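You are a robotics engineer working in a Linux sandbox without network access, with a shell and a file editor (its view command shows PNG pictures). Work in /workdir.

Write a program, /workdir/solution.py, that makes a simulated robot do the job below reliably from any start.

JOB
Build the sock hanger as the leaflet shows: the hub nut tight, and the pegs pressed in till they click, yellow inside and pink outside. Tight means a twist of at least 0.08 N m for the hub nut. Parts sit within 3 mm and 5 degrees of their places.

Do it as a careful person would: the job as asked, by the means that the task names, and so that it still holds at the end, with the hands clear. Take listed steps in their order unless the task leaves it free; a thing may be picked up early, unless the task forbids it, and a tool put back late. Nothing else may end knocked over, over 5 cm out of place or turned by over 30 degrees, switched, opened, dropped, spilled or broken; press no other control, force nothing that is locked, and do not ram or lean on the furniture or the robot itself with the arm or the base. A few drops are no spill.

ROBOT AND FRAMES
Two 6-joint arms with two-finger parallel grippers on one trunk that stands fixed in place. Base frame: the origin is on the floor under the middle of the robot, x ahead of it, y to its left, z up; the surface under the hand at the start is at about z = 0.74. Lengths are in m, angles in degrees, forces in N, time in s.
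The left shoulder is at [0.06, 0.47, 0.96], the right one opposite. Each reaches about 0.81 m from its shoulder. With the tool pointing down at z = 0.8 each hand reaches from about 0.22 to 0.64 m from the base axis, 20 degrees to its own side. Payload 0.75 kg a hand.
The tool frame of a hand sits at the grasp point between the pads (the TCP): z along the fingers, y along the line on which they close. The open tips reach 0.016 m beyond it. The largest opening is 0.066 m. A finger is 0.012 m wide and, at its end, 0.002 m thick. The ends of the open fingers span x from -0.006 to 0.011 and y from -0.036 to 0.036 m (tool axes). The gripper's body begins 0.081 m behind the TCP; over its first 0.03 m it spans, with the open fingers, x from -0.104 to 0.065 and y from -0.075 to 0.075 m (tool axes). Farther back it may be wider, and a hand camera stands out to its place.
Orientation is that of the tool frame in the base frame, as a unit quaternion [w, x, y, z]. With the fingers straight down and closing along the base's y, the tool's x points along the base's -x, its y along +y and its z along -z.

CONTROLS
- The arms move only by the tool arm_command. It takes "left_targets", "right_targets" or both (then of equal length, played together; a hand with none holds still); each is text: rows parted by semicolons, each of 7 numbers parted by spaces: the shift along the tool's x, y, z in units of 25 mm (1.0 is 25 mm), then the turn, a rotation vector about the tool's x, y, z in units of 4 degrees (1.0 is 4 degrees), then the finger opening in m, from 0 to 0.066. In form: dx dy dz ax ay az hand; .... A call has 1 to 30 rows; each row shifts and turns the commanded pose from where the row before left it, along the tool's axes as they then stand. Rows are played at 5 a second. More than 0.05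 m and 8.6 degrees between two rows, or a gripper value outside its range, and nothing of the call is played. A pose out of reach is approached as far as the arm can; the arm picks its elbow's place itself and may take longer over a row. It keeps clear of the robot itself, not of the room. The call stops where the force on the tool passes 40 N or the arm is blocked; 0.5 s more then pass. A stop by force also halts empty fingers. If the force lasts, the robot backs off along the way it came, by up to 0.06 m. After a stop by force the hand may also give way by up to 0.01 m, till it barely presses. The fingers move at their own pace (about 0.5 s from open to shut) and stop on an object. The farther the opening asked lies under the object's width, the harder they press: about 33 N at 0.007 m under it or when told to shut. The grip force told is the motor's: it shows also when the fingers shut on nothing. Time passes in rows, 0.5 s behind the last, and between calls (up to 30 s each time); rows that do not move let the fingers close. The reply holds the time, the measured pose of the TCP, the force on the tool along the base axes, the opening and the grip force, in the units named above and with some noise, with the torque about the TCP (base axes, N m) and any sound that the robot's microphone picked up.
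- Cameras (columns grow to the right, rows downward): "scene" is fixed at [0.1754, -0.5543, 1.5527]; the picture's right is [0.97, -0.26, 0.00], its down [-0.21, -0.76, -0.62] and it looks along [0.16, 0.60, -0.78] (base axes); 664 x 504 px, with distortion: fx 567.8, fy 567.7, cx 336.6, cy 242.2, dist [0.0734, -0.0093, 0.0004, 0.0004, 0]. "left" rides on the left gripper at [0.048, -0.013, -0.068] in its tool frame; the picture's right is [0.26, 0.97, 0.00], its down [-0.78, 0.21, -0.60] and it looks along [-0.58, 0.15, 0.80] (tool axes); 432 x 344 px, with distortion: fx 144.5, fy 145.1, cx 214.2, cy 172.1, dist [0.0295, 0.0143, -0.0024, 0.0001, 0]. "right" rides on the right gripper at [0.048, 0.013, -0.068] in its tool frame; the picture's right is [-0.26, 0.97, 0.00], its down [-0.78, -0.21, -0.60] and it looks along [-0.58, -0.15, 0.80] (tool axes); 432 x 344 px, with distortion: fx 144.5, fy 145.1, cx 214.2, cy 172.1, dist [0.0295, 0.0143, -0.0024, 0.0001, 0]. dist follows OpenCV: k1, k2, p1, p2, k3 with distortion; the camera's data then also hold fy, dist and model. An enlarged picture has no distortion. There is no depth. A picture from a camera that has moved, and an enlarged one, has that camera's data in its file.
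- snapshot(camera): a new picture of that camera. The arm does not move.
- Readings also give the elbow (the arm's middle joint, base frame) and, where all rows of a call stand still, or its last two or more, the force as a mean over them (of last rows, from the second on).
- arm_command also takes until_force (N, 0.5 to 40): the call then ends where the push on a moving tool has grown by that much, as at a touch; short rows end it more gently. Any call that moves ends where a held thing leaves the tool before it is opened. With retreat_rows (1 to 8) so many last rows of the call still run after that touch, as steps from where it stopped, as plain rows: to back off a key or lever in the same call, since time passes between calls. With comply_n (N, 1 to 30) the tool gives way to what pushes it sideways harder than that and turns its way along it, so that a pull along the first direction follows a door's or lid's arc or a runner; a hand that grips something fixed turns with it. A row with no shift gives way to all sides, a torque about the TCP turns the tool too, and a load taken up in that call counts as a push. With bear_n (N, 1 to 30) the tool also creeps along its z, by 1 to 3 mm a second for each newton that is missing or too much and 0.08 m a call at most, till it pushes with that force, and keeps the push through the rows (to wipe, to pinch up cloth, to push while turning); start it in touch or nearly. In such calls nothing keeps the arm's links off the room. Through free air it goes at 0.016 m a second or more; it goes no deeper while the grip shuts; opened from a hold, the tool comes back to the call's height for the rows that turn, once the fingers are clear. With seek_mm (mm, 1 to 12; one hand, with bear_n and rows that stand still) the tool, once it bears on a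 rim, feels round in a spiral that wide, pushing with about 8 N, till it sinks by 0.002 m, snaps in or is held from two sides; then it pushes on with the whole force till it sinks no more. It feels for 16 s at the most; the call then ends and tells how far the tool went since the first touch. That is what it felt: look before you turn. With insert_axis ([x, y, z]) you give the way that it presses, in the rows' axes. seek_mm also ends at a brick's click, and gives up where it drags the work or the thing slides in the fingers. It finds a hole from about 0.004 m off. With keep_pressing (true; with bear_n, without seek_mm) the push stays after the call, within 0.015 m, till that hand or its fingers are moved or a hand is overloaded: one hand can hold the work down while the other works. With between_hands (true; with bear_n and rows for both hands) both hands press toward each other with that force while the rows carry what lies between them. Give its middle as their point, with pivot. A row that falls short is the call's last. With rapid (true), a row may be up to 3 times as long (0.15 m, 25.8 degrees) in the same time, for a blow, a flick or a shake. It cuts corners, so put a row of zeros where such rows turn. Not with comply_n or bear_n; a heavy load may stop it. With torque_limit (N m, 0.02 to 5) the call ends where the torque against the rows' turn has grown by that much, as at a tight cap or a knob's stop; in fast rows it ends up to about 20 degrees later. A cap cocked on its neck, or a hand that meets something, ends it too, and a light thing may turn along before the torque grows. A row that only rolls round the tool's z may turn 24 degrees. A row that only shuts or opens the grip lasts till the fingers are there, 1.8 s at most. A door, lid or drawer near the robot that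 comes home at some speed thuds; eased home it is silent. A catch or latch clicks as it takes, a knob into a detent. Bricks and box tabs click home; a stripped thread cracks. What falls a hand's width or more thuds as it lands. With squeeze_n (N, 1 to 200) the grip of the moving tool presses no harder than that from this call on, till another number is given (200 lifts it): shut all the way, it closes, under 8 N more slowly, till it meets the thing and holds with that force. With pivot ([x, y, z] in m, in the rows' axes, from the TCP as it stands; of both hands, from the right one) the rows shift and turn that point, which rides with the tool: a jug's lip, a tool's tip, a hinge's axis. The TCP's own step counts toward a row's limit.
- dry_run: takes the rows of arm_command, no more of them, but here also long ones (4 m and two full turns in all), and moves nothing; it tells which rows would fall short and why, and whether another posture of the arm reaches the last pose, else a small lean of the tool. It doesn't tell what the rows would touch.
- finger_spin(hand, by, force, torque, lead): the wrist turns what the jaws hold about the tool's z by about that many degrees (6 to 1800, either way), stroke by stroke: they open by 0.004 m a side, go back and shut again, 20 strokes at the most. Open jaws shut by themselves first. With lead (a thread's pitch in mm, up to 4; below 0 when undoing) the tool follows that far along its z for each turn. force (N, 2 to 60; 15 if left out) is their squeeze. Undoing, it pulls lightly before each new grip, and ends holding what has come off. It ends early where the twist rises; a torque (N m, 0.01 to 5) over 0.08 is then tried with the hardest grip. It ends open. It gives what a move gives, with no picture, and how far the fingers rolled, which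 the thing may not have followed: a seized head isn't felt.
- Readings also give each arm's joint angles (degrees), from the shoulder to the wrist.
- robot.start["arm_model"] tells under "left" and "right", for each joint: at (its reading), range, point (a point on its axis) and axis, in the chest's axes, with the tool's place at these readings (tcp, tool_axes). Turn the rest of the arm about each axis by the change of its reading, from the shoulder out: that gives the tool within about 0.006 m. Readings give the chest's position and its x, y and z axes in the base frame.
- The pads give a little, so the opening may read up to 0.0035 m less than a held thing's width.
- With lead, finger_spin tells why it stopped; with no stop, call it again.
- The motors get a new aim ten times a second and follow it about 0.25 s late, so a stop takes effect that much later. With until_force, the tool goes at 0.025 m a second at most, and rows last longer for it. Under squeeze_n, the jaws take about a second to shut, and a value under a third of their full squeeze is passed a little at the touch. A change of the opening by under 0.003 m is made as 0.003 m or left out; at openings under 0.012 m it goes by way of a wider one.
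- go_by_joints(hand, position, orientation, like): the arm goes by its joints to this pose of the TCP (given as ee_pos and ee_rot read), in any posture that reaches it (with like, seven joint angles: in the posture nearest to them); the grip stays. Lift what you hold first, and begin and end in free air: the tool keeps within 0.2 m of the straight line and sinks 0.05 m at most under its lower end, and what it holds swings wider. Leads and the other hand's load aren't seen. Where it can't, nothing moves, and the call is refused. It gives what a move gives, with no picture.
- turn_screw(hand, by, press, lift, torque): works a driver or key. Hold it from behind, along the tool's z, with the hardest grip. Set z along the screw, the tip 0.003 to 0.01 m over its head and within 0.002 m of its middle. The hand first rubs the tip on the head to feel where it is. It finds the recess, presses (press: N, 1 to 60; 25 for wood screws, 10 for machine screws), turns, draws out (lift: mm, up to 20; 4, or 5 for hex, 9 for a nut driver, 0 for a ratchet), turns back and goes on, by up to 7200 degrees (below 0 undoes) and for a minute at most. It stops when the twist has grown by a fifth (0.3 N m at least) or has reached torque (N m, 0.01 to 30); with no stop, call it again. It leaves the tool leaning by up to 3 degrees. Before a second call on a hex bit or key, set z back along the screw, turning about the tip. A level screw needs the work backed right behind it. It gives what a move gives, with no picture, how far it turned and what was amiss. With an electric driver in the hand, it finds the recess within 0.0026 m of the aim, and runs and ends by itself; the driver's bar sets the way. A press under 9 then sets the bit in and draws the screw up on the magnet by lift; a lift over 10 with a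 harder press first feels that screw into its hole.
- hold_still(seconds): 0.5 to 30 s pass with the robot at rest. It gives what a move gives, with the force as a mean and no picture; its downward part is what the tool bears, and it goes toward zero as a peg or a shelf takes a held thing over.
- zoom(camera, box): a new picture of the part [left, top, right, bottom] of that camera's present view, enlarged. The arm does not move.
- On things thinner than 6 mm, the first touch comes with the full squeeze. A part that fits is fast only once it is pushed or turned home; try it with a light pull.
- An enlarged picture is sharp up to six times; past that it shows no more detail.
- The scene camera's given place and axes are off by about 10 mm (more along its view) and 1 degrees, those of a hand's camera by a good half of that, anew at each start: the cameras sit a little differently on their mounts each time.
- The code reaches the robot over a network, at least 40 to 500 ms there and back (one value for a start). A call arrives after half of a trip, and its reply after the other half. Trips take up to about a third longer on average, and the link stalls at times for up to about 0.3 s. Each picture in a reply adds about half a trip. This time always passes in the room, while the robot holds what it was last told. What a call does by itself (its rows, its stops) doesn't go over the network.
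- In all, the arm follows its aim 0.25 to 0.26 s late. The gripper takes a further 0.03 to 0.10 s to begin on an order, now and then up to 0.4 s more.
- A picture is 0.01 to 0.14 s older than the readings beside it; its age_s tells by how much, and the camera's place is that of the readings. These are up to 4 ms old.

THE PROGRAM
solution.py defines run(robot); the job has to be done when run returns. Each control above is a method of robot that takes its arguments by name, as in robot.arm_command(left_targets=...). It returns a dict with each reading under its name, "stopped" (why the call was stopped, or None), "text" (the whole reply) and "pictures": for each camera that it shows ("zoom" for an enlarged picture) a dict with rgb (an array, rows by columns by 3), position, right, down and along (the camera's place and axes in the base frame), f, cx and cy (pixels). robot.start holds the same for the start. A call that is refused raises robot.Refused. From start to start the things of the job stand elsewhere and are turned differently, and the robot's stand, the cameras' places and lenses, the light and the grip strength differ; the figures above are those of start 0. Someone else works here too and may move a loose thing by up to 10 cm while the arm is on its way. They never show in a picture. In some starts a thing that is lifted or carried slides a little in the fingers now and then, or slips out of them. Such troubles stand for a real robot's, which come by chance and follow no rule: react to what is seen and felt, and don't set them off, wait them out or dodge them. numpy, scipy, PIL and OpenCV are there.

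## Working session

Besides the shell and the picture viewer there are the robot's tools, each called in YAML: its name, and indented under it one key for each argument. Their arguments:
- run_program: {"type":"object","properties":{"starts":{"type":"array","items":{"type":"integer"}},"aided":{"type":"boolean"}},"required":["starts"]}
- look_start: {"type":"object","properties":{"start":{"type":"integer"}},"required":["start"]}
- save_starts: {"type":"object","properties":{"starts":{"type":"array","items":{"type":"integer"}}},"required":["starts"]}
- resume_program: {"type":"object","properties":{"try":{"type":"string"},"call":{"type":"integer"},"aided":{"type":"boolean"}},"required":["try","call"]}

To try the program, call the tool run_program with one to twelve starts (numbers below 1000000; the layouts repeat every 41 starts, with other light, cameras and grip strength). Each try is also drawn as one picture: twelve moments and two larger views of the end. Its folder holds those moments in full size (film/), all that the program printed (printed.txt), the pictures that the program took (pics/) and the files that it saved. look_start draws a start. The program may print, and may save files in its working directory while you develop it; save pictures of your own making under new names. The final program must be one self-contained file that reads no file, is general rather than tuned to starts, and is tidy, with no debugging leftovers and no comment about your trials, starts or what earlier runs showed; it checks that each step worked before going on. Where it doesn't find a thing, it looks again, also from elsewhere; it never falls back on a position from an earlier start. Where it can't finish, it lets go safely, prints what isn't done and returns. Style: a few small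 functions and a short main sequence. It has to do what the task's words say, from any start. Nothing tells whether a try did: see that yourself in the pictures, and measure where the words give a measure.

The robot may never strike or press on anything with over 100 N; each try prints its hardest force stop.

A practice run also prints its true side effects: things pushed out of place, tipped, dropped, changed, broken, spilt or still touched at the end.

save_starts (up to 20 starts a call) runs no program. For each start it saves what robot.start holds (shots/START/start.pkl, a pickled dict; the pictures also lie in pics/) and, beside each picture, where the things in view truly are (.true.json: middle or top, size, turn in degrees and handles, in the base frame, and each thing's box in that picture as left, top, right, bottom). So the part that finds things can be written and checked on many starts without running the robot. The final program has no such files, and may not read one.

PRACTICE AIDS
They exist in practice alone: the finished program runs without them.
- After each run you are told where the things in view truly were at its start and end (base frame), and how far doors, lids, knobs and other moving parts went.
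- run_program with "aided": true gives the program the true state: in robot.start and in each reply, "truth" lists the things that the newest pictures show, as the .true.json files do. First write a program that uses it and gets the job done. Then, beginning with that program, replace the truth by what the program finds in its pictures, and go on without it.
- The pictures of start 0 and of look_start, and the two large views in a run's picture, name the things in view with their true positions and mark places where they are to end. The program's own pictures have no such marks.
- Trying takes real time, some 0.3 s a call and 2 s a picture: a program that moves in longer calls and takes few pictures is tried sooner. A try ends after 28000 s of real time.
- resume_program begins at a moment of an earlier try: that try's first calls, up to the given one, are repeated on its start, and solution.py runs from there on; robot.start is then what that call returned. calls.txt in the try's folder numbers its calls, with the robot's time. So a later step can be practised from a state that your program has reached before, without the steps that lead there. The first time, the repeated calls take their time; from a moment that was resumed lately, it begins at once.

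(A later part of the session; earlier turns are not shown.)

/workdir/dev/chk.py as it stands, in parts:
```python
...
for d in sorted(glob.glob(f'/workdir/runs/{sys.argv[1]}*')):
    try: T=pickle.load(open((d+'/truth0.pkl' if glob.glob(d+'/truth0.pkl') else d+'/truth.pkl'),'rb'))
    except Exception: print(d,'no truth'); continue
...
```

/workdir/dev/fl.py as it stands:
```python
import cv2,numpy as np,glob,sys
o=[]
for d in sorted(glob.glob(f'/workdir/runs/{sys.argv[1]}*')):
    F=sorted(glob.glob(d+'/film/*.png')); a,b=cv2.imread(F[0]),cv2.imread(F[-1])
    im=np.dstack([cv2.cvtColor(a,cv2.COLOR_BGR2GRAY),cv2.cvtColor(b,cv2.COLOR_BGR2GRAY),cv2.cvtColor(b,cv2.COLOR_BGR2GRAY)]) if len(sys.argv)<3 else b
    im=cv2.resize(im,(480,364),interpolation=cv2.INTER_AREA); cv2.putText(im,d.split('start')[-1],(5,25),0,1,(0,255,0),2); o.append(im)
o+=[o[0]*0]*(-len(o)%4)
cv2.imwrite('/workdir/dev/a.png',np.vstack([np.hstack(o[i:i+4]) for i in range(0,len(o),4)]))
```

run_program:
  starts: [23,28,31,35,36,39,45,42,54,57,67,60]
  aided: true

```text
start 23: the program ran to its end; ended at 3070 s after 2051 calls; force stops 0; side effects: none; picture: runs/048_start23/film.png
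truly, at the start (base frame, m): hanger hub middle [0.551, 0.022, 0.755], turned -127.0 degrees; hanger arm middle [0.322, 0.249, 0.748], turned -77.0 degrees; hanger arm middle [0.412, 0.24, 0.748], turned -93.0 degrees; hanger arm middle [0.591, 0.331, 0.748], turned 45.0 degrees; hanger arm middle [0.492, 0.353, 0.748], turned 78.0 degrees; hanger arm middle [0.371, 0.045, 0.748], turned -63.0 degrees; hanger arm middle [0.602, 0.14, 0.748], turned 175.0 degrees; yellow hanger peg middle [0.439, -0.154, 0.783], turned 34.0 degrees; pink hanger peg middle [0.49, -0.23, 0.783], turned 34.0 degrees; yellow hanger peg middle [0.356, -0.21, 0.783], turned 34.0 degrees; pink hanger peg middle [0.408, -0.286, 0.783], turned 34.0 degrees; yellow hanger peg middle [0.382, -0.248, 0.783], turned 34.0 degrees; pink hanger peg middle [0.372, -0.144, 0.783], turned 34.0 degrees; yellow hanger peg middle [0.423, -0.22, 0.783], turned 34.0 degrees; pink hanger peg middle [0.449, -0.258, 0.783], turned 34.0 degrees; yellow hanger peg middle [0.33, -0.172, 0.783], turned 34.0 degrees
truly, at the end (base frame, m): hanger hub middle [0.473, 0.254, 0.755], turned -137.0 degrees; hanger arm middle [0.376, 0.237, 0.748], turned -143.0 degrees; hanger arm middle [0.363, 0.319, 0.748], turned 157.0 degrees; hanger arm middle [0.505, 0.342, 0.748], turned 37.0 degrees; hanger arm middle [0.455, 0.208, 0.748], turned -81.0 degrees; hanger arm middle [0.518, 0.26, 0.748], turned -22.0 degrees; hanger arm middle [0.427, 0.371, 0.748], turned 97.0 degrees; yellow hanger peg middle [0.376, 0.237, 0.784], turned -144.0 degrees; pink hanger peg middle [0.548, 0.375, 0.783], turned 37.0 degrees; yellow hanger peg middle [0.505, 0.342, 0.783], turned 38.0 degrees; pink hanger peg middle [0.312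, 0.34, 0.783], turned 157.0 degrees; yellow hanger peg middle [0.455, 0.208, 0.783], turned -80.0 degrees; pink hanger peg middle [0.464, 0.154, 0.783], turned -82.0 degrees; yellow hanger peg middle [0.518, 0.26, 0.783], turned -23.0 degrees; pink hanger peg middle [0.42, 0.426, 0.784], turned 96.0 degrees; yellow hanger peg middle [0.427, 0.371, 0.783], turned 98.0 degrees
fingers left [-2.7 -3.1 -5.7  0.1 -0.3  0.5] f2
fingers right [ 0.5 -2.4 -2.8 -0.  -0.6 -0.2] f4
the arm is not where it was; trying again
the peg board is not where it was; trying again
PROBE undo 2:-15 3:-16 6:-21 8:-19 10:-20 12:-16 14:-13 15:-12 18:-15 20:-14 21:-16 23:-17 25:-18 27:-16 30:-11 32:-11 33:-13 36:-9 38:-10 40:-8 42:-9 43:-17 46:-10 47:-9 hanger turned 4
cpu 552 frames 522 pictures 364

start 28: the program ran to its end; ended at 2944 s after 2103 calls; force stops 0; side effects: none; picture: runs/048_start28/film.png
truly, at the start (base frame, m): hanger hub middle [0.387, 0.072, 0.755], turned 116.0 degrees; hanger arm middle [0.297, 0.379, 0.748], turned 63.0 degrees; hanger arm middle [0.404, 0.428, 0.748], turned -67.0 degrees; hanger arm middle [0.385, 0.251, 0.748], turned -159.0 degrees; hanger arm middle [0.534, 0.261, 0.748], turned -30.0 degrees; hanger arm middle [0.635, 0.372, 0.748], turned -100.0 degrees; hanger arm middle [0.437, 0.545, 0.748], turned -2.0 degrees; yellow hanger peg middle [0.417, -0.19, 0.783], turned -8.0 degrees; pink hanger peg middle [0.403, -0.281, 0.783], turned -8.0 degrees; yellow hanger peg middle [0.318, -0.176, 0.783], turned -8.0 degrees; pink hanger peg middle [0.304, -0.267, 0.783], turned -8.0 degrees; yellow hanger peg middle [0.311, -0.221, 0.783], turned -8.0 degrees; pink hanger peg middle [0.374, -0.137, 0.783], turned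 -8.0 degrees; yellow hanger peg middle [0.36, -0.228, 0.783], turned -8.0 degrees; pink hanger peg middle [0.354, -0.274, 0.783], turned -8.0 degrees; yellow hanger peg middle [0.324, -0.13, 0.783], turned -8.0 degrees
truly, at the end (base frame, m): hanger hub middle [0.49, 0.356, 0.755], turned -171.0 degrees; hanger arm middle [0.518, 0.479, 0.748], turned 63.0 degrees; hanger arm middle [0.531, 0.336, 0.748], turned -56.0 degrees; hanger arm middle [0.565, 0.412, 0.748], turned 5.0 degrees; hanger arm middle [0.435, 0.472, 0.748], turned 123.0 degrees; hanger arm middle [0.4, 0.396, 0.748], turned -177.0 degrees; hanger arm middle [0.448, 0.328, 0.748], turned -117.0 degrees; yellow hanger peg middle [0.565, 0.412, 0.783], turned 5.0 degrees; pink hanger peg middle [0.62, 0.417, 0.783], turned 5.0 degrees; yellow hanger peg middle [0.448, 0.328, 0.783], turned -117.0 degrees; pink hanger peg middle [0.423, 0.279, 0.783], turned -115.0 degrees; yellow hanger peg middle [0.4, 0.396, 0.783], turned -177.0 degrees; pink hanger peg middle [0.406, 0.518, 0.783], turned 122.0 degrees; yellow hanger peg middle [0.518, 0.479, 0.783], turned 64.0 degrees; pink hanger peg middle [0.345, 0.393, 0.783], turned -178.0 degrees; yellow hanger peg middle [0.435, 0.472, 0.783], turned 122.0 degrees
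fingers left [ 0.  -2.   2.4  0.  -0.2  0.2] f2
fingers right [-8.3 -2.7 -7.  -0.2 -0.2 -0.6] f4
the peg board is not where it was; trying again
PROBE undo 1:-26 3:-26 5:-23 7:-24 9:-24 11:-20 13:-24 15:-26 17:-26 19:-19 21:-21 23:-21 25:-20 27:-21 29:-16 31:-15 33:-14 36:-7 37:-17 40:-8 41:-17 44:-11 46:-9 47:-15 hanger turned 4
cpu 560 frames 518 pictures 358

start 31: the program ran to its end; ended at 2287 s after 1653 calls; force stops 0; side effects: none; picture: runs/048_start31/film.png
truly, at the start (base frame, m): hanger hub middle [0.563, 0.011, 0.755], turned -94.0 degrees; hanger arm middle [0.449, 0.221, 0.748], turned -125.0 degrees; hanger arm middle [0.42, 0.365, 0.748], turned 119.0 degrees; hanger arm middle [0.63, 0.398, 0.748], turned -35.0 degrees; hanger arm middle [0.487, 0.363, 0.748], turned -94.0 degrees; hanger arm middle [0.647, 0.202, 0.748], turned -96.0 degrees; hanger arm middle [0.569, 0.176, 0.748], turned -74.0 degrees; yellow hanger peg middle [0.486, -0.226, 0.783], turned -5.0 degrees; pink hanger peg middle [0.477, -0.317, 0.783], turned -5.0 degrees; yellow hanger peg middle [0.386, -0.216, 0.783], turned -5.0 degrees; pink hanger peg middle [0.377, -0.308, 0.783], turned -5.0 degrees; yellow hanger peg middle [0.382, -0.262, 0.783], turned -5.0 degrees; pink hanger peg middle [0.44, -0.175, 0.783], turned -5.0 degrees; yellow hanger peg middle [0.432, -0.267, 0.783], turned -5.0 degrees; pink hanger peg middle [0.427, -0.313, 0.783], turned -5.0 degrees; yellow hanger peg middle [0.39, -0.171, 0.783], turned -5.0 degrees
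truly, at the end (base frame, m): hanger hub middle [0.597, 0.317, 0.755], turned -109.0 degrees; hanger arm middle [0.634, 0.348, 0.748], turned 10.0 degrees; hanger arm middle [0.47, 0.318, 0.748], turned -171.0 degrees; hanger arm middle [0.562, 0.407, 0.758], turned 61.0 degrees; hanger arm middle [0.5, 0.398, 0.748], turned 127.0 degrees; hanger arm middle [0.607, 0.269, 0.748], turned -49.0 degrees; hanger arm middle [0.524, 0.254, 0.748], turned -110.0 degrees; yellow hanger peg middle [0.486, -0.226, 0.783], turned -5.0 degrees; pink hanger peg middle [0.477, -0.317, 0.783], turned -5.0 degrees; yellow hanger peg middle [0.386, -0.216, 0.783], turned -5.0 degrees; pink hanger peg middle [0.377, -0.308, 0.783], turned -5.0 degrees; yellow hanger peg middle [0.382, -0.262, 0.783], turned -5.0 degrees; pink hanger peg middle [0.44, -0.175, 0.783], turned -5.0 degrees; yellow hanger peg middle [0.432, -0.267, 0.783], turned -5.0 degrees; pink hanger peg middle [0.427, -0.313, 0.783], turned -5.0 degrees; yellow hanger peg middle [0.39, -0.171, 0.783], turned -5.0 degrees
a part slipped out of the fingers; trying again
a part slipped out of the fingers; trying again
the arm is not where it was; trying again
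no loose arm is to be seen; trying again
no loose arm is to be seen; trying again
no loose arm is to be seen; trying again
no loose arm is to be seen; trying again
no loose arm is to be seen; trying again
no loose arm is to be seen; trying again
no loose arm is to be seen; trying again
Not finished: no loose arm is to be seen.
cpu 315 frames 1522 pictures 537

start 35: the program ran to its end; ended at 2843 s after 2057 calls; force stops 0; side effects: none; picture: runs/048_start35/film.png
truly, at the start (base frame, m): hanger hub middle [0.439, 0.037, 0.755], turned -108.0 degrees; hanger arm middle [0.232, 0.315, 0.748], turned -93.0 degrees; hanger arm middle [0.311, 0.374, 0.748], turned 67.0 degrees; hanger arm middle [0.446, 0.191, 0.748], turned 35.0 degrees; hanger arm middle [0.565, 0.205, 0.748], turned -115.0 degrees; hanger arm middle [0.245, 0.153, 0.748], turned 112.0 degrees; hanger arm middle [0.459, 0.336, 0.748], turned 59.0 degrees; yellow hanger peg middle [0.329, -0.152, 0.783], turned 4.0 degrees; pink hanger peg middle [0.336, -0.243, 0.783], turned 4.0 degrees; yellow hanger peg middle [0.23, -0.159, 0.783], turned 4.0 degrees; pink hanger peg middle [0.236, -0.251, 0.783], turned 4.0 degrees; yellow hanger peg middle [0.233, -0.205, 0.783], turned 4.0 degrees; pink hanger peg middle [0.276, -0.109, 0.783], turned 4.0 degrees; yellow hanger peg middle [0.283, -0.201, 0.783], turned 4.0 degrees; pink hanger peg middle [0.286, -0.247, 0.783], turned 4.0 degrees; yellow hanger peg middle [0.226, -0.113, 0.783], turned 4.0 degrees
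truly, at the end (base frame, m): hanger hub middle [0.382, 0.157, 0.755], turned 171.0 degrees; hanger arm middle [0.365, 0.283, 0.748], turned 105.0 degrees; hanger arm middle [0.447, 0.264, 0.748], turned 44.0 degrees; hanger arm middle [0.471, 0.186, 0.748], turned -14.0 degrees; hanger arm middle [0.308, 0.221, 0.748], turned 166.0 degrees; hanger arm middle [0.336, 0.141, 0.748], turned -131.0 degrees; hanger arm middle [0.417, 0.126, 0.748], turned -71.0 degrees; yellow hanger peg middle [0.417, 0.126, 0.783], turned -73.0 degrees; pink hanger peg middle [0.3, 0.099, 0.783], turned -131.0 degrees; yellow hanger peg middle [0.365, 0.283, 0.783], turned 105.0 degrees; pink hanger peg middle [0.487, 0.302, 0.783], turned 44.0 degrees; yellow hanger peg middle [0.336, 0.141, 0.783], turned -131.0 degrees; pink hanger peg middle [0.255, 0.234, 0.783], turned 166.0 degrees; yellow hanger peg middle [0.471, 0.186, 0.783], turned -14.0 degrees; pink hanger peg middle [0.351, 0.336, 0.783], turned 105.0 degrees; yellow hanger peg middle [0.447, 0.264, 0.784], turned 45.0 degrees
fingers left [-1.8  1.9 -5.6  0.  -0.6  0.2] f2
fingers right [-3.2 -0.9  0.8 -0.1 -0.2 -0.5] f4
PROBE undo 1:-6 3:-14 5:-18 7:-18 9:-19 11:-16 13:-27 15:-20 17:-19 19:-18 21:-19 23:-15 25:-16 27:-13 29:-13 31:-15 33:-16 35:-17 37:-17 39:-15 41:-13 44:-10 45:-15 47:-18 hanger turned 2
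cpu 534 frames 513 pictures 351

start 36: the program ran to its end; ended at 3667 s after 1990 calls; force stops 0; side effects: none; picture: runs/048_start36/film.png
truly, at the start (base frame, m): hanger hub middle [0.388, 0.018, 0.755], turned 54.0 degrees; hanger arm middle [0.39, 0.363, 0.748], turned -85.0 degrees; hanger arm middle [0.413, 0.228, 0.748], turned 23.0 degrees; hanger arm middle [0.597, 0.334, 0.748], turned -97.0 degrees; hanger arm middle [0.304, 0.316, 0.748], turned 87.0 degrees; hanger arm middle [0.492, 0.349, 0.748], turned -10.0 degrees; hanger arm middle [0.547, 0.17, 0.748], turned 75.0 degrees; yellow hanger peg middle [0.436, -0.26, 0.783], turned -23.0 degrees; pink hanger peg middle [0.4, -0.345, 0.783], turned -23.0 degrees; yellow hanger peg middle [0.344, -0.221, 0.783], turned -23.0 degrees; pink hanger peg middle [0.308, -0.306, 0.783], turned -23.0 degrees; yellow hanger peg middle [0.326, -0.264, 0.783], turned -23.0 degrees; pink hanger peg middle [0.408, -0.198, 0.783], turned -23.0 degrees; yellow hanger peg middle [0.372, -0.283, 0.783], turned -23.0 degrees; pink hanger peg middle [0.354, -0.325, 0.783], turned -23.0 degrees; yellow hanger peg middle [0.362, -0.179, 0.783], turned -23.0 degrees
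truly, at the end (base frame, m): hanger hub middle [0.466, 0.228, 0.755], turned -111.0 degrees; hanger arm middle [0.504, 0.251, 0.748], turned 2.0 degrees; hanger arm middle [0.375, 0.314, 0.748], turned 122.0 degrees; hanger arm middle [0.469, 0.177, 0.748], turned -57.0 degrees; hanger arm middle [0.339, 0.239, 0.748], turned -178.0 degrees; hanger arm middle [0.386, 0.171, 0.748], turned -118.0 degrees; hanger arm middle [0.458, 0.32, 0.748], turned 62.0 degrees; yellow hanger peg middle [0.458, 0.32, 0.783], turned 59.0 degrees; pink hanger peg middle [0.284, 0.237, 0.783], turned -179.0 degrees; yellow hanger peg middle [0.469, 0.177, 0.783], turned -58.0 degrees; pink hanger peg middle [0.346, 0.36, 0.783], turned 122.0 degrees; yellow hanger peg middle [0.339, 0.239, 0.783], turned -179.0 degrees; pink hanger peg middle [0.484, 0.368, 0.783], turned 60.0 degrees; yellow hanger peg middle [0.375, 0.314, 0.783], turned 122.0 degrees; pink hanger peg middle [0.559, 0.253, 0.783], turned 2.0 degrees; yellow hanger peg middle [0.504, 0.251, 0.783], turned 3.0 degrees
fingers left [-2.7 -0.1  1.4  0.1 -0.4  0.2] f2
fingers right [ -8.2   1.6 -12.3  -0.1   0.2  -1. ] f4
PROBE undo 2:-19 3:-20 5:-18 7:-18 10:-17 11:-13 13:-14 16:-12 18:-12 20:-17 22:-13 24:-13 26:-12 28:-10 30:-9 32:-7 34:-9 36:-7 38:-8 40:-7 42:-10 44:-8 46:-11 48:-10 hanger turned 5
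cpu 563 frames 496 pictures 351

start 39: the program ran to its end; ended at 2990 s after 2168 calls; force stops 0; side effects: none; picture: runs/048_start39/film.png
truly, at the start (base frame, m): hanger hub middle [0.509, 0.151, 0.755], turned -23.0 degrees; hanger arm middle [0.248, 0.401, 0.748], turned -84.0 degrees; hanger arm middle [0.295, 0.411, 0.748], turned -86.0 degrees; hanger arm middle [0.342, 0.166, 0.748], turned 102.0 degrees; hanger arm middle [0.455, 0.334, 0.748], turned -99.0 degrees; hanger arm middle [0.349, 0.509, 0.748], turned 78.0 degrees; hanger arm middle [0.524, 0.385, 0.748], turned -103.0 degrees; yellow hanger peg middle [0.393, -0.166, 0.783], turned 31.0 degrees; pink hanger peg middle [0.44, -0.245, 0.783], turned 31.0 degrees; yellow hanger peg middle [0.307, -0.217, 0.783], turned 31.0 degrees; pink hanger peg middle [0.353, -0.296, 0.783], turned 31.0 degrees; yellow hanger peg middle [0.33, -0.257, 0.783], turned 31.0 degrees; pink hanger peg middle [0.326, -0.152, 0.783], turned 31.0 degrees; yellow hanger peg middle [0.373, -0.231, 0.783], turned 31.0 degrees; pink hanger peg middle [0.396, -0.271, 0.783], turned 31.0 degrees; yellow hanger peg middle [0.283, -0.177, 0.783], turned 31.0 degrees
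truly, at the end (base frame, m): hanger hub middle [0.425, 0.174, 0.755], turned -138.0 degrees; hanger arm middle [0.316, 0.24, 0.748], turned 156.0 degrees; hanger arm middle [0.381, 0.291, 0.748], turned 96.0 degrees; hanger arm middle [0.457, 0.262, 0.748], turned 38.0 degrees; hanger arm middle [0.47, 0.179, 0.748], turned -23.0 degrees; hanger arm middle [0.328, 0.158, 0.748], turned -143.0 degrees; hanger arm middle [0.405, 0.127, 0.748], turned -83.0 degrees; yellow hanger peg middle [0.405, 0.127, 0.783], turned -83.0 degrees; pink hanger peg middle [0.501, 0.295, 0.783], turned 37.0 degrees; yellow hanger peg middle [0.457, 0.262, 0.783], turned 37.0 degrees; pink hanger peg middle [0.266, 0.262, 0.783], turned 156.0 degrees; yellow hanger peg middle [0.47, 0.179, 0.783], turned -22.0 degrees; pink hanger peg middle [0.376, 0.346, 0.783], turned 97.0 degrees; yellow hanger peg middle [0.381, 0.291, 0.783], turned 96.0 degrees; pink hanger peg middle [0.284, 0.125, 0.783], turned -142.0 degrees; yellow hanger peg middle [0.328, 0.158, 0.783], turned -142.0 degrees
fingers left [ 4.   1.1  8.9 -0.2 -0.6 -0.1] f2
fingers right [ 1.4 -6.1  6.4 -0.1 -0.4 -0.1] f4
a part slipped out of the fingers; trying again
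a part slipped out of the fingers; trying again
a part slipped out of the fingers; trying again
PROBE undo 1:-17 3:-14 5:-15 7:-13 10:-14 11:-19 13:-10 15:-15 17:-9 20:-11 22:-11 24:-6 26:-9 28:-10 30:-5 32:-7 34:-9 36:-8 38:-9 40:-2 42:-5 44:-7 46:-6 48:-8 hanger turned 4
cpu 573 frames 547 pictures 374

start 45: the program ran to its end; ended at 2608 s after 1835 calls; force stops 0; side effects: none; picture: runs/048_start45/film.png
truly, at the start (base frame, m): hanger hub middle [0.341, -0.03, 0.755], turned -156.0 degrees; hanger arm middle [0.407, 0.245, 0.748], turned -26.0 degrees; hanger arm middle [0.31, 0.243, 0.748], turned -99.0 degrees; hanger arm middle [0.328, 0.149, 0.748], turned -3.0 degrees; hanger arm middle [0.5, 0.081, 0.748], turned 140.0 degrees; hanger arm middle [0.397, 0.405, 0.748], turned -61.0 degrees; hanger arm middle [0.613, 0.429, 0.748], turned 86.0 degrees; yellow hanger peg middle [0.415, -0.219, 0.783], turned 26.0 degrees; pink hanger peg middle [0.456, -0.302, 0.783], turned 26.0 degrees; yellow hanger peg middle [0.325, -0.263, 0.783], turned 26.0 degrees; pink hanger peg middle [0.366, -0.346, 0.783], turned 26.0 degrees; yellow hanger peg middle [0.346, -0.304, 0.783], turned 26.0 degrees; pink hanger peg middle [0.35, -0.2, 0.783], turned 26.0 degrees; yellow hanger peg middle [0.39, -0.282, 0.783], turned 26.0 degrees; pink hanger peg middle [0.411, -0.324, 0.783], turned 26.0 degrees; yellow hanger peg middle [0.305, -0.222, 0.783], turned 26.0 degrees
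truly, at the end (base frame, m): hanger hub middle [0.342, 0.208, 0.755], turned 84.0 degrees; hanger arm middle [0.312, 0.174, 0.748], turned -161.0 degrees; hanger arm middle [0.467, 0.233, 0.748], turned 19.0 degrees; hanger arm middle [0.404, 0.285, 0.748], turned 78.0 degrees; hanger arm middle [0.377, 0.121, 0.748], turned -100.0 degrees; hanger arm middle [0.454, 0.151, 0.748], turned -40.0 degrees; hanger arm middle [0.325, 0.256, 0.748], turned 138.0 degrees; yellow hanger peg middle [0.404, 0.285, 0.783], turned 77.0 degrees; pink hanger peg middle [0.415, 0.339, 0.783], turned 78.0 degrees; yellow hanger peg middle [0.377, 0.121, 0.783], turned -101.0 degrees; pink hanger peg middle [0.496, 0.115, 0.783], turned -41.0 degrees; yellow hanger peg middle [0.312, 0.174, 0.783], turned -164.0 degrees; pink hanger peg middle [0.519, 0.251, 0.783], turned 19.0 degrees; yellow hanger peg middle [0.467, 0.233, 0.783], turned 21.0 degrees; pink hanger peg middle [0.26, 0.157, 0.783], turned -162.0 degrees; yellow hanger peg middle [0.454, 0.151, 0.783], turned -42.0 degrees
fingers left [-10.3  -1.7  -7.3   0.4   0.    0.8] f2
fingers right [ 1.5 -3.2  2.6 -0.2 -0.3  0. ] f4
PROBE undo 1:-13 3:-14 6:-12 7:-17 9:-15 11:-16 13:-14 15:-14 17:-12 20:-14 22:-14 23:-16 25:-17 28:-5 29:-14 32:-4 33:-13 36:-7 37:-11 40:-3 41:-11 44:2 46:-5 47:-7 hanger turned 5
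cpu 462 frames 479 pictures 325

start 42: the program ran to its end; ended at 2450 s after 1600 calls; force stops 0; side effects: none; picture: runs/048_start42/film.png
truly, at the start (base frame, m): hanger hub middle [0.404, -0.094, 0.755], turned -64.0 degrees; hanger arm middle [0.255, 0.285, 0.748], turned -135.0 degrees; hanger arm middle [0.361, 0.224, 0.748], turned -63.0 degrees; hanger arm middle [0.487, 0.232, 0.748], turned 175.0 degrees; hanger arm middle [0.612, 0.291, 0.748], turned -126.0 degrees; hanger arm middle [0.425, 0.045, 0.748], turned 154.0 degrees; yellow hanger peg middle [0.39, -0.333, 0.783], turned 9.0 degrees; pink hanger peg middle [0.404, -0.424, 0.783], turned 9.0 degrees; yellow hanger peg middle [0.291, -0.349, 0.783], turned 9.0 degrees; pink hanger peg middle [0.305, -0.44, 0.783], turned 9.0 degrees; yellow hanger peg middle [0.298, -0.394, 0.783], turned 9.0 degrees; pink hanger peg middle [0.333, -0.296, 0.783], turned 9.0 degrees; yellow hanger peg middle [0.347, -0.387, 0.783], turned 9.0 degrees; pink hanger peg middle [0.354, -0.432, 0.783], turned 9.0 degrees; yellow hanger peg middle [0.284, -0.303, 0.783], turned 9.0 degrees; pink hanger peg middle [0.397, -0.379, 0.783], turned 9.0 degrees
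truly, at the end (base frame, m): hanger hub middle [0.435, 0.211, 0.755], turned -77.0 degrees; hanger arm middle [0.325, 0.148, 0.748], turned -143.0 degrees; hanger arm middle [0.376, 0.282, 0.748], turned 98.0 degrees; hanger arm middle [0.402, 0.118, 0.748], turned -83.0 degrees; hanger arm middle [0.454, 0.253, 0.748], turned 37.0 degrees; hanger arm middle [0.311, 0.23, 0.748], turned 158.0 degrees; hanger arm middle [0.467, 0.171, 0.748], turned -22.0 degrees; yellow hanger peg middle [0.467, 0.171, 0.783], turned -22.0 degrees; pink hanger peg middle [0.409, 0.064, 0.783], turned -84.0 degrees; yellow hanger peg middle [0.325, 0.149, 0.783], turned -143.0 degrees; pink hanger peg middle [0.498, 0.286, 0.783], turned 37.0 degrees; yellow hanger peg middle [0.402, 0.119, 0.783], turned -83.0 degrees; pink hanger peg middle [0.369, 0.337, 0.783], turned 98.0 degrees; yellow hanger peg middle [0.376, 0.282, 0.783], turned 98.0 degrees; pink hanger peg middle [0.281, 0.115, 0.783], turned -144.0 degrees; yellow hanger peg middle [0.454, 0.253, 0.783], turned 37.0 degrees
fingers left [ 0.9  2.7  2.4  0.2 -0.1  0.7] f2
fingers right [-1.6  9.8 -8.5  0.3 -0.3  0.2] f4
PROBE undo 1:-22 3:-25 5:-21 7:-18 9:-20 11:-24 13:-22 15:-19 17:-21 19:-21 21:-20 23:-16 25:-14 27:-22 30:-18 31:-11 34:-12 35:-19 37:-14 39:-13 41:-15 44:-14 45:-17 47:-16 hanger turned 3
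cpu 374 frames 428 pictures 293

start 54: the program ran to its end; ended at 2614 s after 1700 calls; force stops 0; side effects: none; picture: runs/048_start54/film.png
truly, at the start (base frame, m): hanger hub middle [0.603, 0.143, 0.755], turned 177.0 degrees; hanger arm middle [0.476, 0.135, 0.748], turned -13.0 degrees; hanger arm middle [0.371, 0.377, 0.748], turned -82.0 degrees; hanger arm middle [0.579, 0.362, 0.748], turned -139.0 degrees; hanger arm middle [0.33, 0.146, 0.748], turned -85.0 degrees; hanger arm middle [0.479, 0.445, 0.748], turned 76.0 degrees; hanger arm middle [0.416, 0.244, 0.748], turned -7.0 degrees; yellow hanger peg middle [0.526, -0.168, 0.783], turned 31.0 degrees; pink hanger peg middle [0.572, -0.247, 0.783], turned 31.0 degrees; yellow hanger peg middle [0.439, -0.219, 0.783], turned 31.0 degrees; pink hanger peg middle [0.486, -0.298, 0.783], turned 31.0 degrees; yellow hanger peg middle [0.463, -0.258, 0.783], turned 31.0 degrees; pink hanger peg middle [0.459, -0.154, 0.783], turned 31.0 degrees; yellow hanger peg middle [0.506, -0.233, 0.783], turned 31.0 degrees; pink hanger peg middle [0.529, -0.272, 0.783], turned 31.0 degrees; yellow hanger peg middle [0.416, -0.179, 0.783], turned 31.0 degrees
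truly, at the end (base frame, m): hanger hub middle [0.472, 0.424, 0.755], turned 1.0 degrees; hanger arm middle [0.39, 0.384, 0.748], turned 172.0 degrees; hanger arm middle [0.522, 0.442, 0.748], turned 49.0 degrees; hanger arm middle [0.43, 0.305, 0.748], turned -121.0 degrees; hanger arm middle [0.437, 0.452, 0.748], turned 112.0 degrees; hanger arm middle [0.51, 0.302, 0.748], turned -65.0 degrees; hanger arm middle [0.555, 0.366, 0.748], turned -10.0 degrees; yellow hanger peg middle [0.39, 0.384, 0.783], turned 172.0 degrees; pink hanger peg middle [0.402, 0.258, 0.784], turned -122.0 degrees; yellow hanger peg middle [0.51, 0.302, 0.783], turned -64.0 degrees; pink hanger peg middle [0.609, 0.356, 0.783], turned -11.0 degrees; yellow hanger peg middle [0.437, 0.451, 0.783], turned 112.0 degrees; pink hanger peg middle [0.336, 0.391, 0.783], turned 172.0 degrees; yellow hanger peg middle [0.522, 0.442, 0.783], turned 49.0 degrees; pink hanger peg middle [0.417, 0.502, 0.783], turned 111.0 degrees; yellow hanger peg middle [0.555, 0.366, 0.783], turned -10.0 degrees
fingers left [ -2.4  -6.  -10.3  -0.2  -0.4  -0.2] f2
fingers right [-4.1  3.3  0.3 -0.1 -0.   0.1] f4
the arm is not where it was; trying again
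the hub is not where it was; trying again
Not finished: the hub is not where it was.
PROBE undo 1:-19 3:-19 5:-19 7:-19 9:-22 11:-20 13:-21 15:-18 17:-20 19:-20 21:-20 23:-17 25:-20 27:-17 29:-14 31:-8 34:-11 35:-11 37:-15 39:-8 42:-6 44:-6 45:-15 48:-6 hanger turned 4
cpu 401 frames 447 pictures 308

start 57: the program ran to its end; ended at 3286 s after 2909 calls; force stops 0; side effects: none; picture: runs/048_start57/film.png
truly, at the start (base frame, m): hanger hub middle [0.494, 0.154, 0.755], turned -13.0 degrees; hanger arm middle [0.23, 0.358, 0.748], turned -106.0 degrees; hanger arm middle [0.309, 0.311, 0.748], turned -85.0 degrees; hanger arm middle [0.432, 0.396, 0.748], turned 10.0 degrees; hanger arm middle [0.513, 0.315, 0.748], turned -26.0 degrees; hanger arm middle [0.6, 0.45, 0.748], turned -16.0 degrees; hanger arm middle [0.321, 0.147, 0.748], turned -113.0 degrees; yellow hanger peg middle [0.4, -0.175, 0.783], turned 28.0 degrees; pink hanger peg middle [0.443, -0.256, 0.783], turned 28.0 degrees; yellow hanger peg middle [0.312, -0.222, 0.783], turned 28.0 degrees; pink hanger peg middle [0.355, -0.303, 0.783], turned 28.0 degrees; yellow hanger peg middle [0.333, -0.263, 0.783], turned 28.0 degrees; pink hanger peg middle [0.334, -0.158, 0.783], turned 28.0 degrees; yellow hanger peg middle [0.378, -0.239, 0.783], turned 28.0 degrees; pink hanger peg middle [0.399, -0.28, 0.783], turned 28.0 degrees; yellow hanger peg middle [0.29, -0.181, 0.783], turned 28.0 degrees
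truly, at the end (base frame, m): hanger hub middle [0.359, 0.176, 0.755], turned 133.0 degrees; hanger arm middle [0.342, 0.273, 0.748], turned 126.0 degrees; hanger arm middle [0.476, 0.221, 0.748], turned 7.0 degrees; hanger arm middle [0.312, 0.195, 0.748], turned -172.0 degrees; hanger arm middle [0.364, 0.13, 0.748], turned -113.0 degrees; hanger arm middle [0.424, 0.285, 0.748], turned 67.0 degrees; hanger arm middle [0.447, 0.144, 0.748], turned -52.0 degrees; yellow hanger peg middle [0.364, 0.13, 0.783], turned -113.0 degrees; pink hanger peg middle [0.48, 0.1, 0.783], turned -52.0 degrees; yellow hanger peg middle [0.424, 0.285, 0.783], turned 67.0 degrees; pink hanger peg middle [0.31, 0.318, 0.783], turned 125.0 degrees; yellow hanger peg middle [0.343, 0.273, 0.783], turned 126.0 degrees; pink hanger peg middle [0.258, 0.187, 0.783], turned -174.0 degrees; yellow hanger peg middle [0.312, 0.195, 0.783], turned -174.0 degrees; pink hanger peg middle [0.53, 0.228, 0.783], turned 7.0 degrees; yellow hanger peg middle [0.476, 0.221, 0.784], turned 8.0 degrees
fingers left [ 0.1  2.8 -0.3 -0.1 -0.5  0.2] f2
fingers right [ -2.3  -2.6 -13.   -0.1  -0.8  -0.1] f4
PROBE undo 1:-21 3:-23 5:-16 7:-23 9:-18 11:-20 14:-18 15:-12 17:-14 19:-17 22:-12 24:-16 26:-11 28:-9 29:-15 32:-10 34:-9 35:-5 37:-10 40:-8 41:-9 43:-14 46:-10 48:-12 hanger turned 5
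cpu 633 frames 541 pictures 372

start 67: the program ran to its end; ended at 3002 s after 1790 calls; force stops 0; side effects: none; picture: runs/048_start67/film.png
truly, at the start (base frame, m): hanger hub middle [0.577, 0.15, 0.755], turned 18.0 degrees; hanger arm middle [0.32, 0.532, 0.748], turned -102.0 degrees; hanger arm middle [0.586, 0.499, 0.748], turned 170.0 degrees; hanger arm middle [0.354, 0.209, 0.748], turned -63.0 degrees; hanger arm middle [0.465, 0.253, 0.748], turned -98.0 degrees; hanger arm middle [0.346, 0.359, 0.748], turned 158.0 degrees; hanger arm middle [0.544, 0.395, 0.748], turned -143.0 degrees; yellow hanger peg middle [0.435, 0.023, 0.783], turned -4.0 degrees; pink hanger peg middle [0.429, -0.069, 0.783], turned -4.0 degrees; yellow hanger peg middle [0.335, 0.03, 0.783], turned -4.0 degrees; pink hanger peg middle [0.329, -0.062, 0.783], turned -4.0 degrees; yellow hanger peg middle [0.332, -0.016, 0.783], turned -4.0 degrees; pink hanger peg middle [0.388, 0.072, 0.783], turned -4.0 degrees; yellow hanger peg middle [0.382, -0.02, 0.783], turned -4.0 degrees; pink hanger peg middle [0.379, -0.066, 0.783], turned -4.0 degrees; yellow hanger peg middle [0.338, 0.075, 0.783], turned -4.0 degrees
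truly, at the end (base frame, m): hanger hub middle [0.472, 0.291, 0.755], turned -67.0 degrees; hanger arm middle [0.507, 0.249, 0.748], turned -22.0 degrees; hanger arm middle [0.447, 0.192, 0.748], turned -82.0 degrees; hanger arm middle [0.409, 0.353, 0.748], turned 98.0 degrees; hanger arm middle [0.488, 0.329, 0.748], turned 38.0 degrees; hanger arm middle [0.349, 0.297, 0.748], turned 158.0 degrees; hanger arm middle [0.368, 0.216, 0.748], turned -142.0 degrees; yellow hanger peg middle [0.349, 0.296, 0.784], turned 157.0 degrees; pink hanger peg middle [0.454, 0.138, 0.783], turned 99.0 degrees; yellow hanger peg middle [0.507, 0.249, 0.783], turned -22.0 degrees; pink hanger peg middle [0.401, 0.408, 0.783], turned -81.0 degrees; yellow hanger peg middle [0.447, 0.193, 0.783], turned -78.0 degrees; pink hanger peg middle [0.531, 0.363, 0.783], turned 39.0 degrees; yellow hanger peg middle [0.368, 0.216, 0.783], turned 38.0 degrees; pink hanger peg middle [0.325, 0.182, 0.783], turned 39.0 degrees; yellow hanger peg middle [0.488, 0.329, 0.783], turned 39.0 degrees
fingers left [-4.  -1.1 -0.1  0.3 -0.1  0.4] f2
fingers right [ 4.8  4.1 -2.2 -0.1 -0.3 -0.2] f4
PROBE undo 2:-10 4:-15 5:-13 7:-15 9:-16 11:-16 13:-21 16:-12 17:-24 20:-14 21:-25 23:-19 25:-21 27:-16 29:-18 32:-13 33:-20 36:-12 37:-24 39:-25 41:-16 43:-20 46:-13 47:-24 hanger turned 45
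cpu 395 frames 445 pictures 313

start 60: the program ran to its end; ended at 3209 s after 1800 calls; force stops 0; side effects: none; picture: runs/048_start60/film.png
truly, at the start (base frame, m): hanger hub middle [0.525, -0.047, 0.755], turned 36.0 degrees; hanger arm middle [0.348, 0.027, 0.748], turned 174.0 degrees; hanger arm middle [0.51, 0.246, 0.748], turned 21.0 degrees; hanger arm middle [0.431, 0.366, 0.748], turned 163.0 degrees; hanger arm middle [0.602, 0.36, 0.748], turned -95.0 degrees; hanger arm middle [0.344, 0.155, 0.748], turned 17.0 degrees; hanger arm middle [0.488, 0.134, 0.748], turned -1.0 degrees; yellow hanger peg middle [0.411, -0.293, 0.783], turned -21.0 degrees; pink hanger peg middle [0.377, -0.379, 0.783], turned -21.0 degrees; yellow hanger peg middle [0.317, -0.257, 0.783], turned -21.0 degrees; pink hanger peg middle [0.284, -0.343, 0.783], turned -21.0 degrees; yellow hanger peg middle [0.301, -0.3, 0.783], turned -21.0 degrees; pink hanger peg middle [0.38, -0.232, 0.783], turned -21.0 degrees; yellow hanger peg middle [0.347, -0.318, 0.783], turned -21.0 degrees; pink hanger peg middle [0.331, -0.361, 0.783], turned -21.0 degrees; yellow hanger peg middle [0.334, -0.214, 0.783], turned -21.0 degrees
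truly, at the end (base frame, m): hanger hub middle [0.411, 0.197, 0.755], turned 176.0 degrees; hanger arm middle [0.332, 0.257, 0.748], turned 170.0 degrees; hanger arm middle [0.467, 0.309, 0.748], turned 48.0 degrees; hanger arm middle [0.384, 0.322, 0.748], turned 109.0 degrees; hanger arm middle [0.363, 0.179, 0.748], turned -130.0 degrees; hanger arm middle [0.446, 0.168, 0.748], turned -69.0 degrees; hanger arm middle [0.497, 0.235, 0.748], turned -8.0 degrees; yellow hanger peg middle [0.363, 0.179, 0.783], turned -130.0 degrees; pink hanger peg middle [0.551, 0.227, 0.783], turned -8.0 degrees; yellow hanger peg middle [0.446, 0.168, 0.783], turned -68.0 degrees; pink hanger peg middle [0.503, 0.35, 0.783], turned 48.0 degrees; yellow hanger peg middle [0.384, 0.322, 0.783], turned 107.0 degrees; pink hanger peg middle [0.366, 0.374, 0.783], turned 107.0 degrees; yellow hanger peg middle [0.467, 0.309, 0.784], turned 44.0 degrees; pink hanger peg middle [0.328, 0.137, 0.783], turned -129.0 degrees; yellow hanger peg middle [0.497, 0.235, 0.783], turned -8.0 degrees
fingers left [-1.2  1.8  2.3 -0.2 -0.2  0.1] f2
fingers right [-6.3 -0.9 -3.9 -0.2 -0.2  0.1] f4
the hub is not where it was; trying again
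PROBE undo 1:-22 3:-22 5:-24 7:-21 9:-18 12:-13 13:-22 15:-17 17:-23 19:-19 21:-9 23:-17 25:-15 27:-9 30:-14 31:-13 34:-10 36:-4 37:-13 40:-12 41:-17 43:-7 46:-8 47:-14 hanger turned 5
cpu 458 frames 470 pictures 335
```

```bash
cd /workdir; python dev/fl.py 048; sed -i "s/d+'\/truth.pkl'/(d+'\/truth0.pkl' if glob.glob(d+'\/truth0.pkl') else d+'\/truth.pkl')/" dev/chk.py; python dev/chk.py 048; grep -n "trying again\|thud\|Not fin" runs/048_*/log.txt | cut -c1-150
```

```text
048_start23 6 swing [-1.  0. -1.  1. -1.  0.] nut [] pegs 9
    yellow off [0.4 0.8 0.3 0.6 0.2] yaw [-1.  0.  3. -2.  0.] z 784.0 tilt 0.0
    pink off [1.  0.6 1.6 0.6] yaw [-1.  0.  0. -1.] z 784.0 tilt 0.0
048_start28 6 swing [ 0.  0.  1.  0.  0. -1.] nut [] pegs 9
    yellow off [0.7 1.3 0.1 0.4 0.9] yaw [ 1. -1.  0.  1. -1.] z 783.0 tilt 0.0
    pink off [2.2 1.7 1.  0.3] yaw [ 0.  1. -1. -1.] z 783.0 tilt 0.0
048_start31 6 swing [ -1.  -2. -10.  -4.   0.  -1.] nut [] pegs 9
    yellow off [481.1 488.6 534.  528.3 444.3] yaw [-76. -76. -76. -76. -76.] z 783.0 tilt 0.0
    pink off [519.5 525.  382.  520.3] yaw [-76. -76. -76. -76.] z 783.0 tilt 0.0
048_start35 6 swing [ 0. -1. -1.  0.  1.  0.] nut [] pegs 9
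    yellow off [0.5 0.9 0.4 0.6 0.8] yaw [-2.  0.  0. -1.  0.] z 784.0 tilt 1.0
    pink off [0.6 2.3 0.4 1.2] yaw [ 1. -1.  0.  0.] z 783.0 tilt 1.0
048_start36 6 swing [-1.  1.  0.  0. -1. -1.] nut [] pegs 9
    yellow off [0.7 0.3 0.5 0.2 0.8] yaw [-4. -1. -1.  0.  0.] z 783.0 tilt 0.0
    pink off [0.5 0.5 1.6 1.7] yaw [-1.  1. -2. -1.] z 783.0 tilt 1.0
048_start39 6 swing [ 0. -1.  2.  0.  0.  0.] nut [] pegs 9
    yellow off [0.9 1.3 1.3 0.3 0.9] yaw [ 0.  1.  0. -1.  1.] z 783.0 tilt 1.0
    pink off [3.  0.9 1.1 1.3] yaw [ 1. -1.  0.  1.] z 783.0 tilt 1.0
048_start42 6 swing [1. 1. 1. 0. 1. 1.] nut [] pegs 9
    yellow off [1.2 1.3 0.9 1.  0.1] yaw [0. 1. 0. 1. 0.] z 783.0 tilt 1.0
    pink off [1.4 1.  1.5 1.6] yaw [0. 0. 1. 0.] z 783.0 tilt 1.0
048_start45 6 swing [-1.  1.  1.  0.  0.  1.] nut [] pegs 9
    yellow off [1.  0.3 0.6 1.2 0.2] yaw [ 0. -2. -3.  3. -2.] z 783.0 tilt 1.0
    pink off [1.6 0.3 2.6 0.7] yaw [ 1. -1.  1. -1.] z 783.0 tilt 1.0
048_start54 6 swing [-3. -5.  4. -2.  0. -5.] nut [] pegs 9
    yellow off [2.1 1.1 1.9 5.3 4.8] yaw [-2.  1. -2. -5. -5.] z 783.0 tilt 0.0
    pink off [7.8 9.9 4.4 4. ] yaw [ 3. -6. -2. -3.] z 784.0 tilt 1.0
048_start57 6 swing [0. 1. 1. 1. 0. 1.] nut [] pegs 9
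    yellow off [0.8 0.4 0.4 1.  1.6] yaw [ 1.  1. -1.  0.  1.] z 784.0 tilt 1.0
    pink off [2.  0.8 1.8 1.9] yaw [ 1. -2.  0.  0.] z 783.0 tilt 1.0
048_start60 6 swing [ 1. -1.  1.  0.  0.  2.] nut [] pegs 9
    yellow off [0.3 0.9 1.3 0.8 1.3] yaw [ 0.  1. -1. -5.  2.] z 784.0 tilt 0.0
    pink off [3.  1.5 2.2 1. ] yaw [ 2. -1. -2.  1.] z 783.0 tilt 1.0
048_start67 6 swing [-1.  0.  0.  0. -1. -1.] nut [] pegs 9
    yellow off [0.2 0.7 0.2 0.8 0.7] yaw [-1. -1.  4.  0.  0.] z 784.0 tilt 0.0
    pink off [1.  0.4 0.3 0.8] yaw [1. 0. 0. 0.] z 783.0 tilt 1.0
runs/048_start23/log.txt:36:the arm is not where it was; trying again
runs/048_start23/log.txt:241:the peg board is not where it was; trying again
runs/048_start28/log.txt:228:the peg board is not where it was; trying again
runs/048_start31/log.txt:27:a part slipped out of the fingers; trying again
runs/048_start31/log.txt:58:a part slipped out of the fingers; trying again
runs/048_start31/log.txt:79:the arm is not where it was; trying again
runs/048_start31/log.txt:112:no loose arm is to be seen; trying again
runs/048_start31/log.txt:128:no loose arm is to be seen; trying again
runs/048_start31/log.txt:143:no loose arm is to be seen; trying again
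runs/048_start31/log.txt:159:no loose arm is to be seen; trying again
runs/048_start31/log.txt:175:no loose arm is to be seen; trying again
runs/048_start31/log.txt:191:no loose arm is to be seen; trying again
runs/048_start31/log.txt:207:no loose arm is to be seen; trying again
runs/048_start31/log.txt:223:Not finished: no loose arm is to be seen.
runs/048_start39/log.txt:17:a part slipped out of the fingers; trying again
runs/048_start39/log.txt:90:a part slipped out of the fingers; trying again
runs/048_start39/log.txt:163:a part slipped out of the fingers; trying again
runs/048_start54/log.txt:65:the arm is not where it was; trying again
runs/048_start54/log.txt:269:the hub is not where it was; trying again
runs/048_start54/log.txt:272:Not finished: the hub is not where it was.
runs/048_start60/log.txt:10:the hub is not where it was; trying again
```

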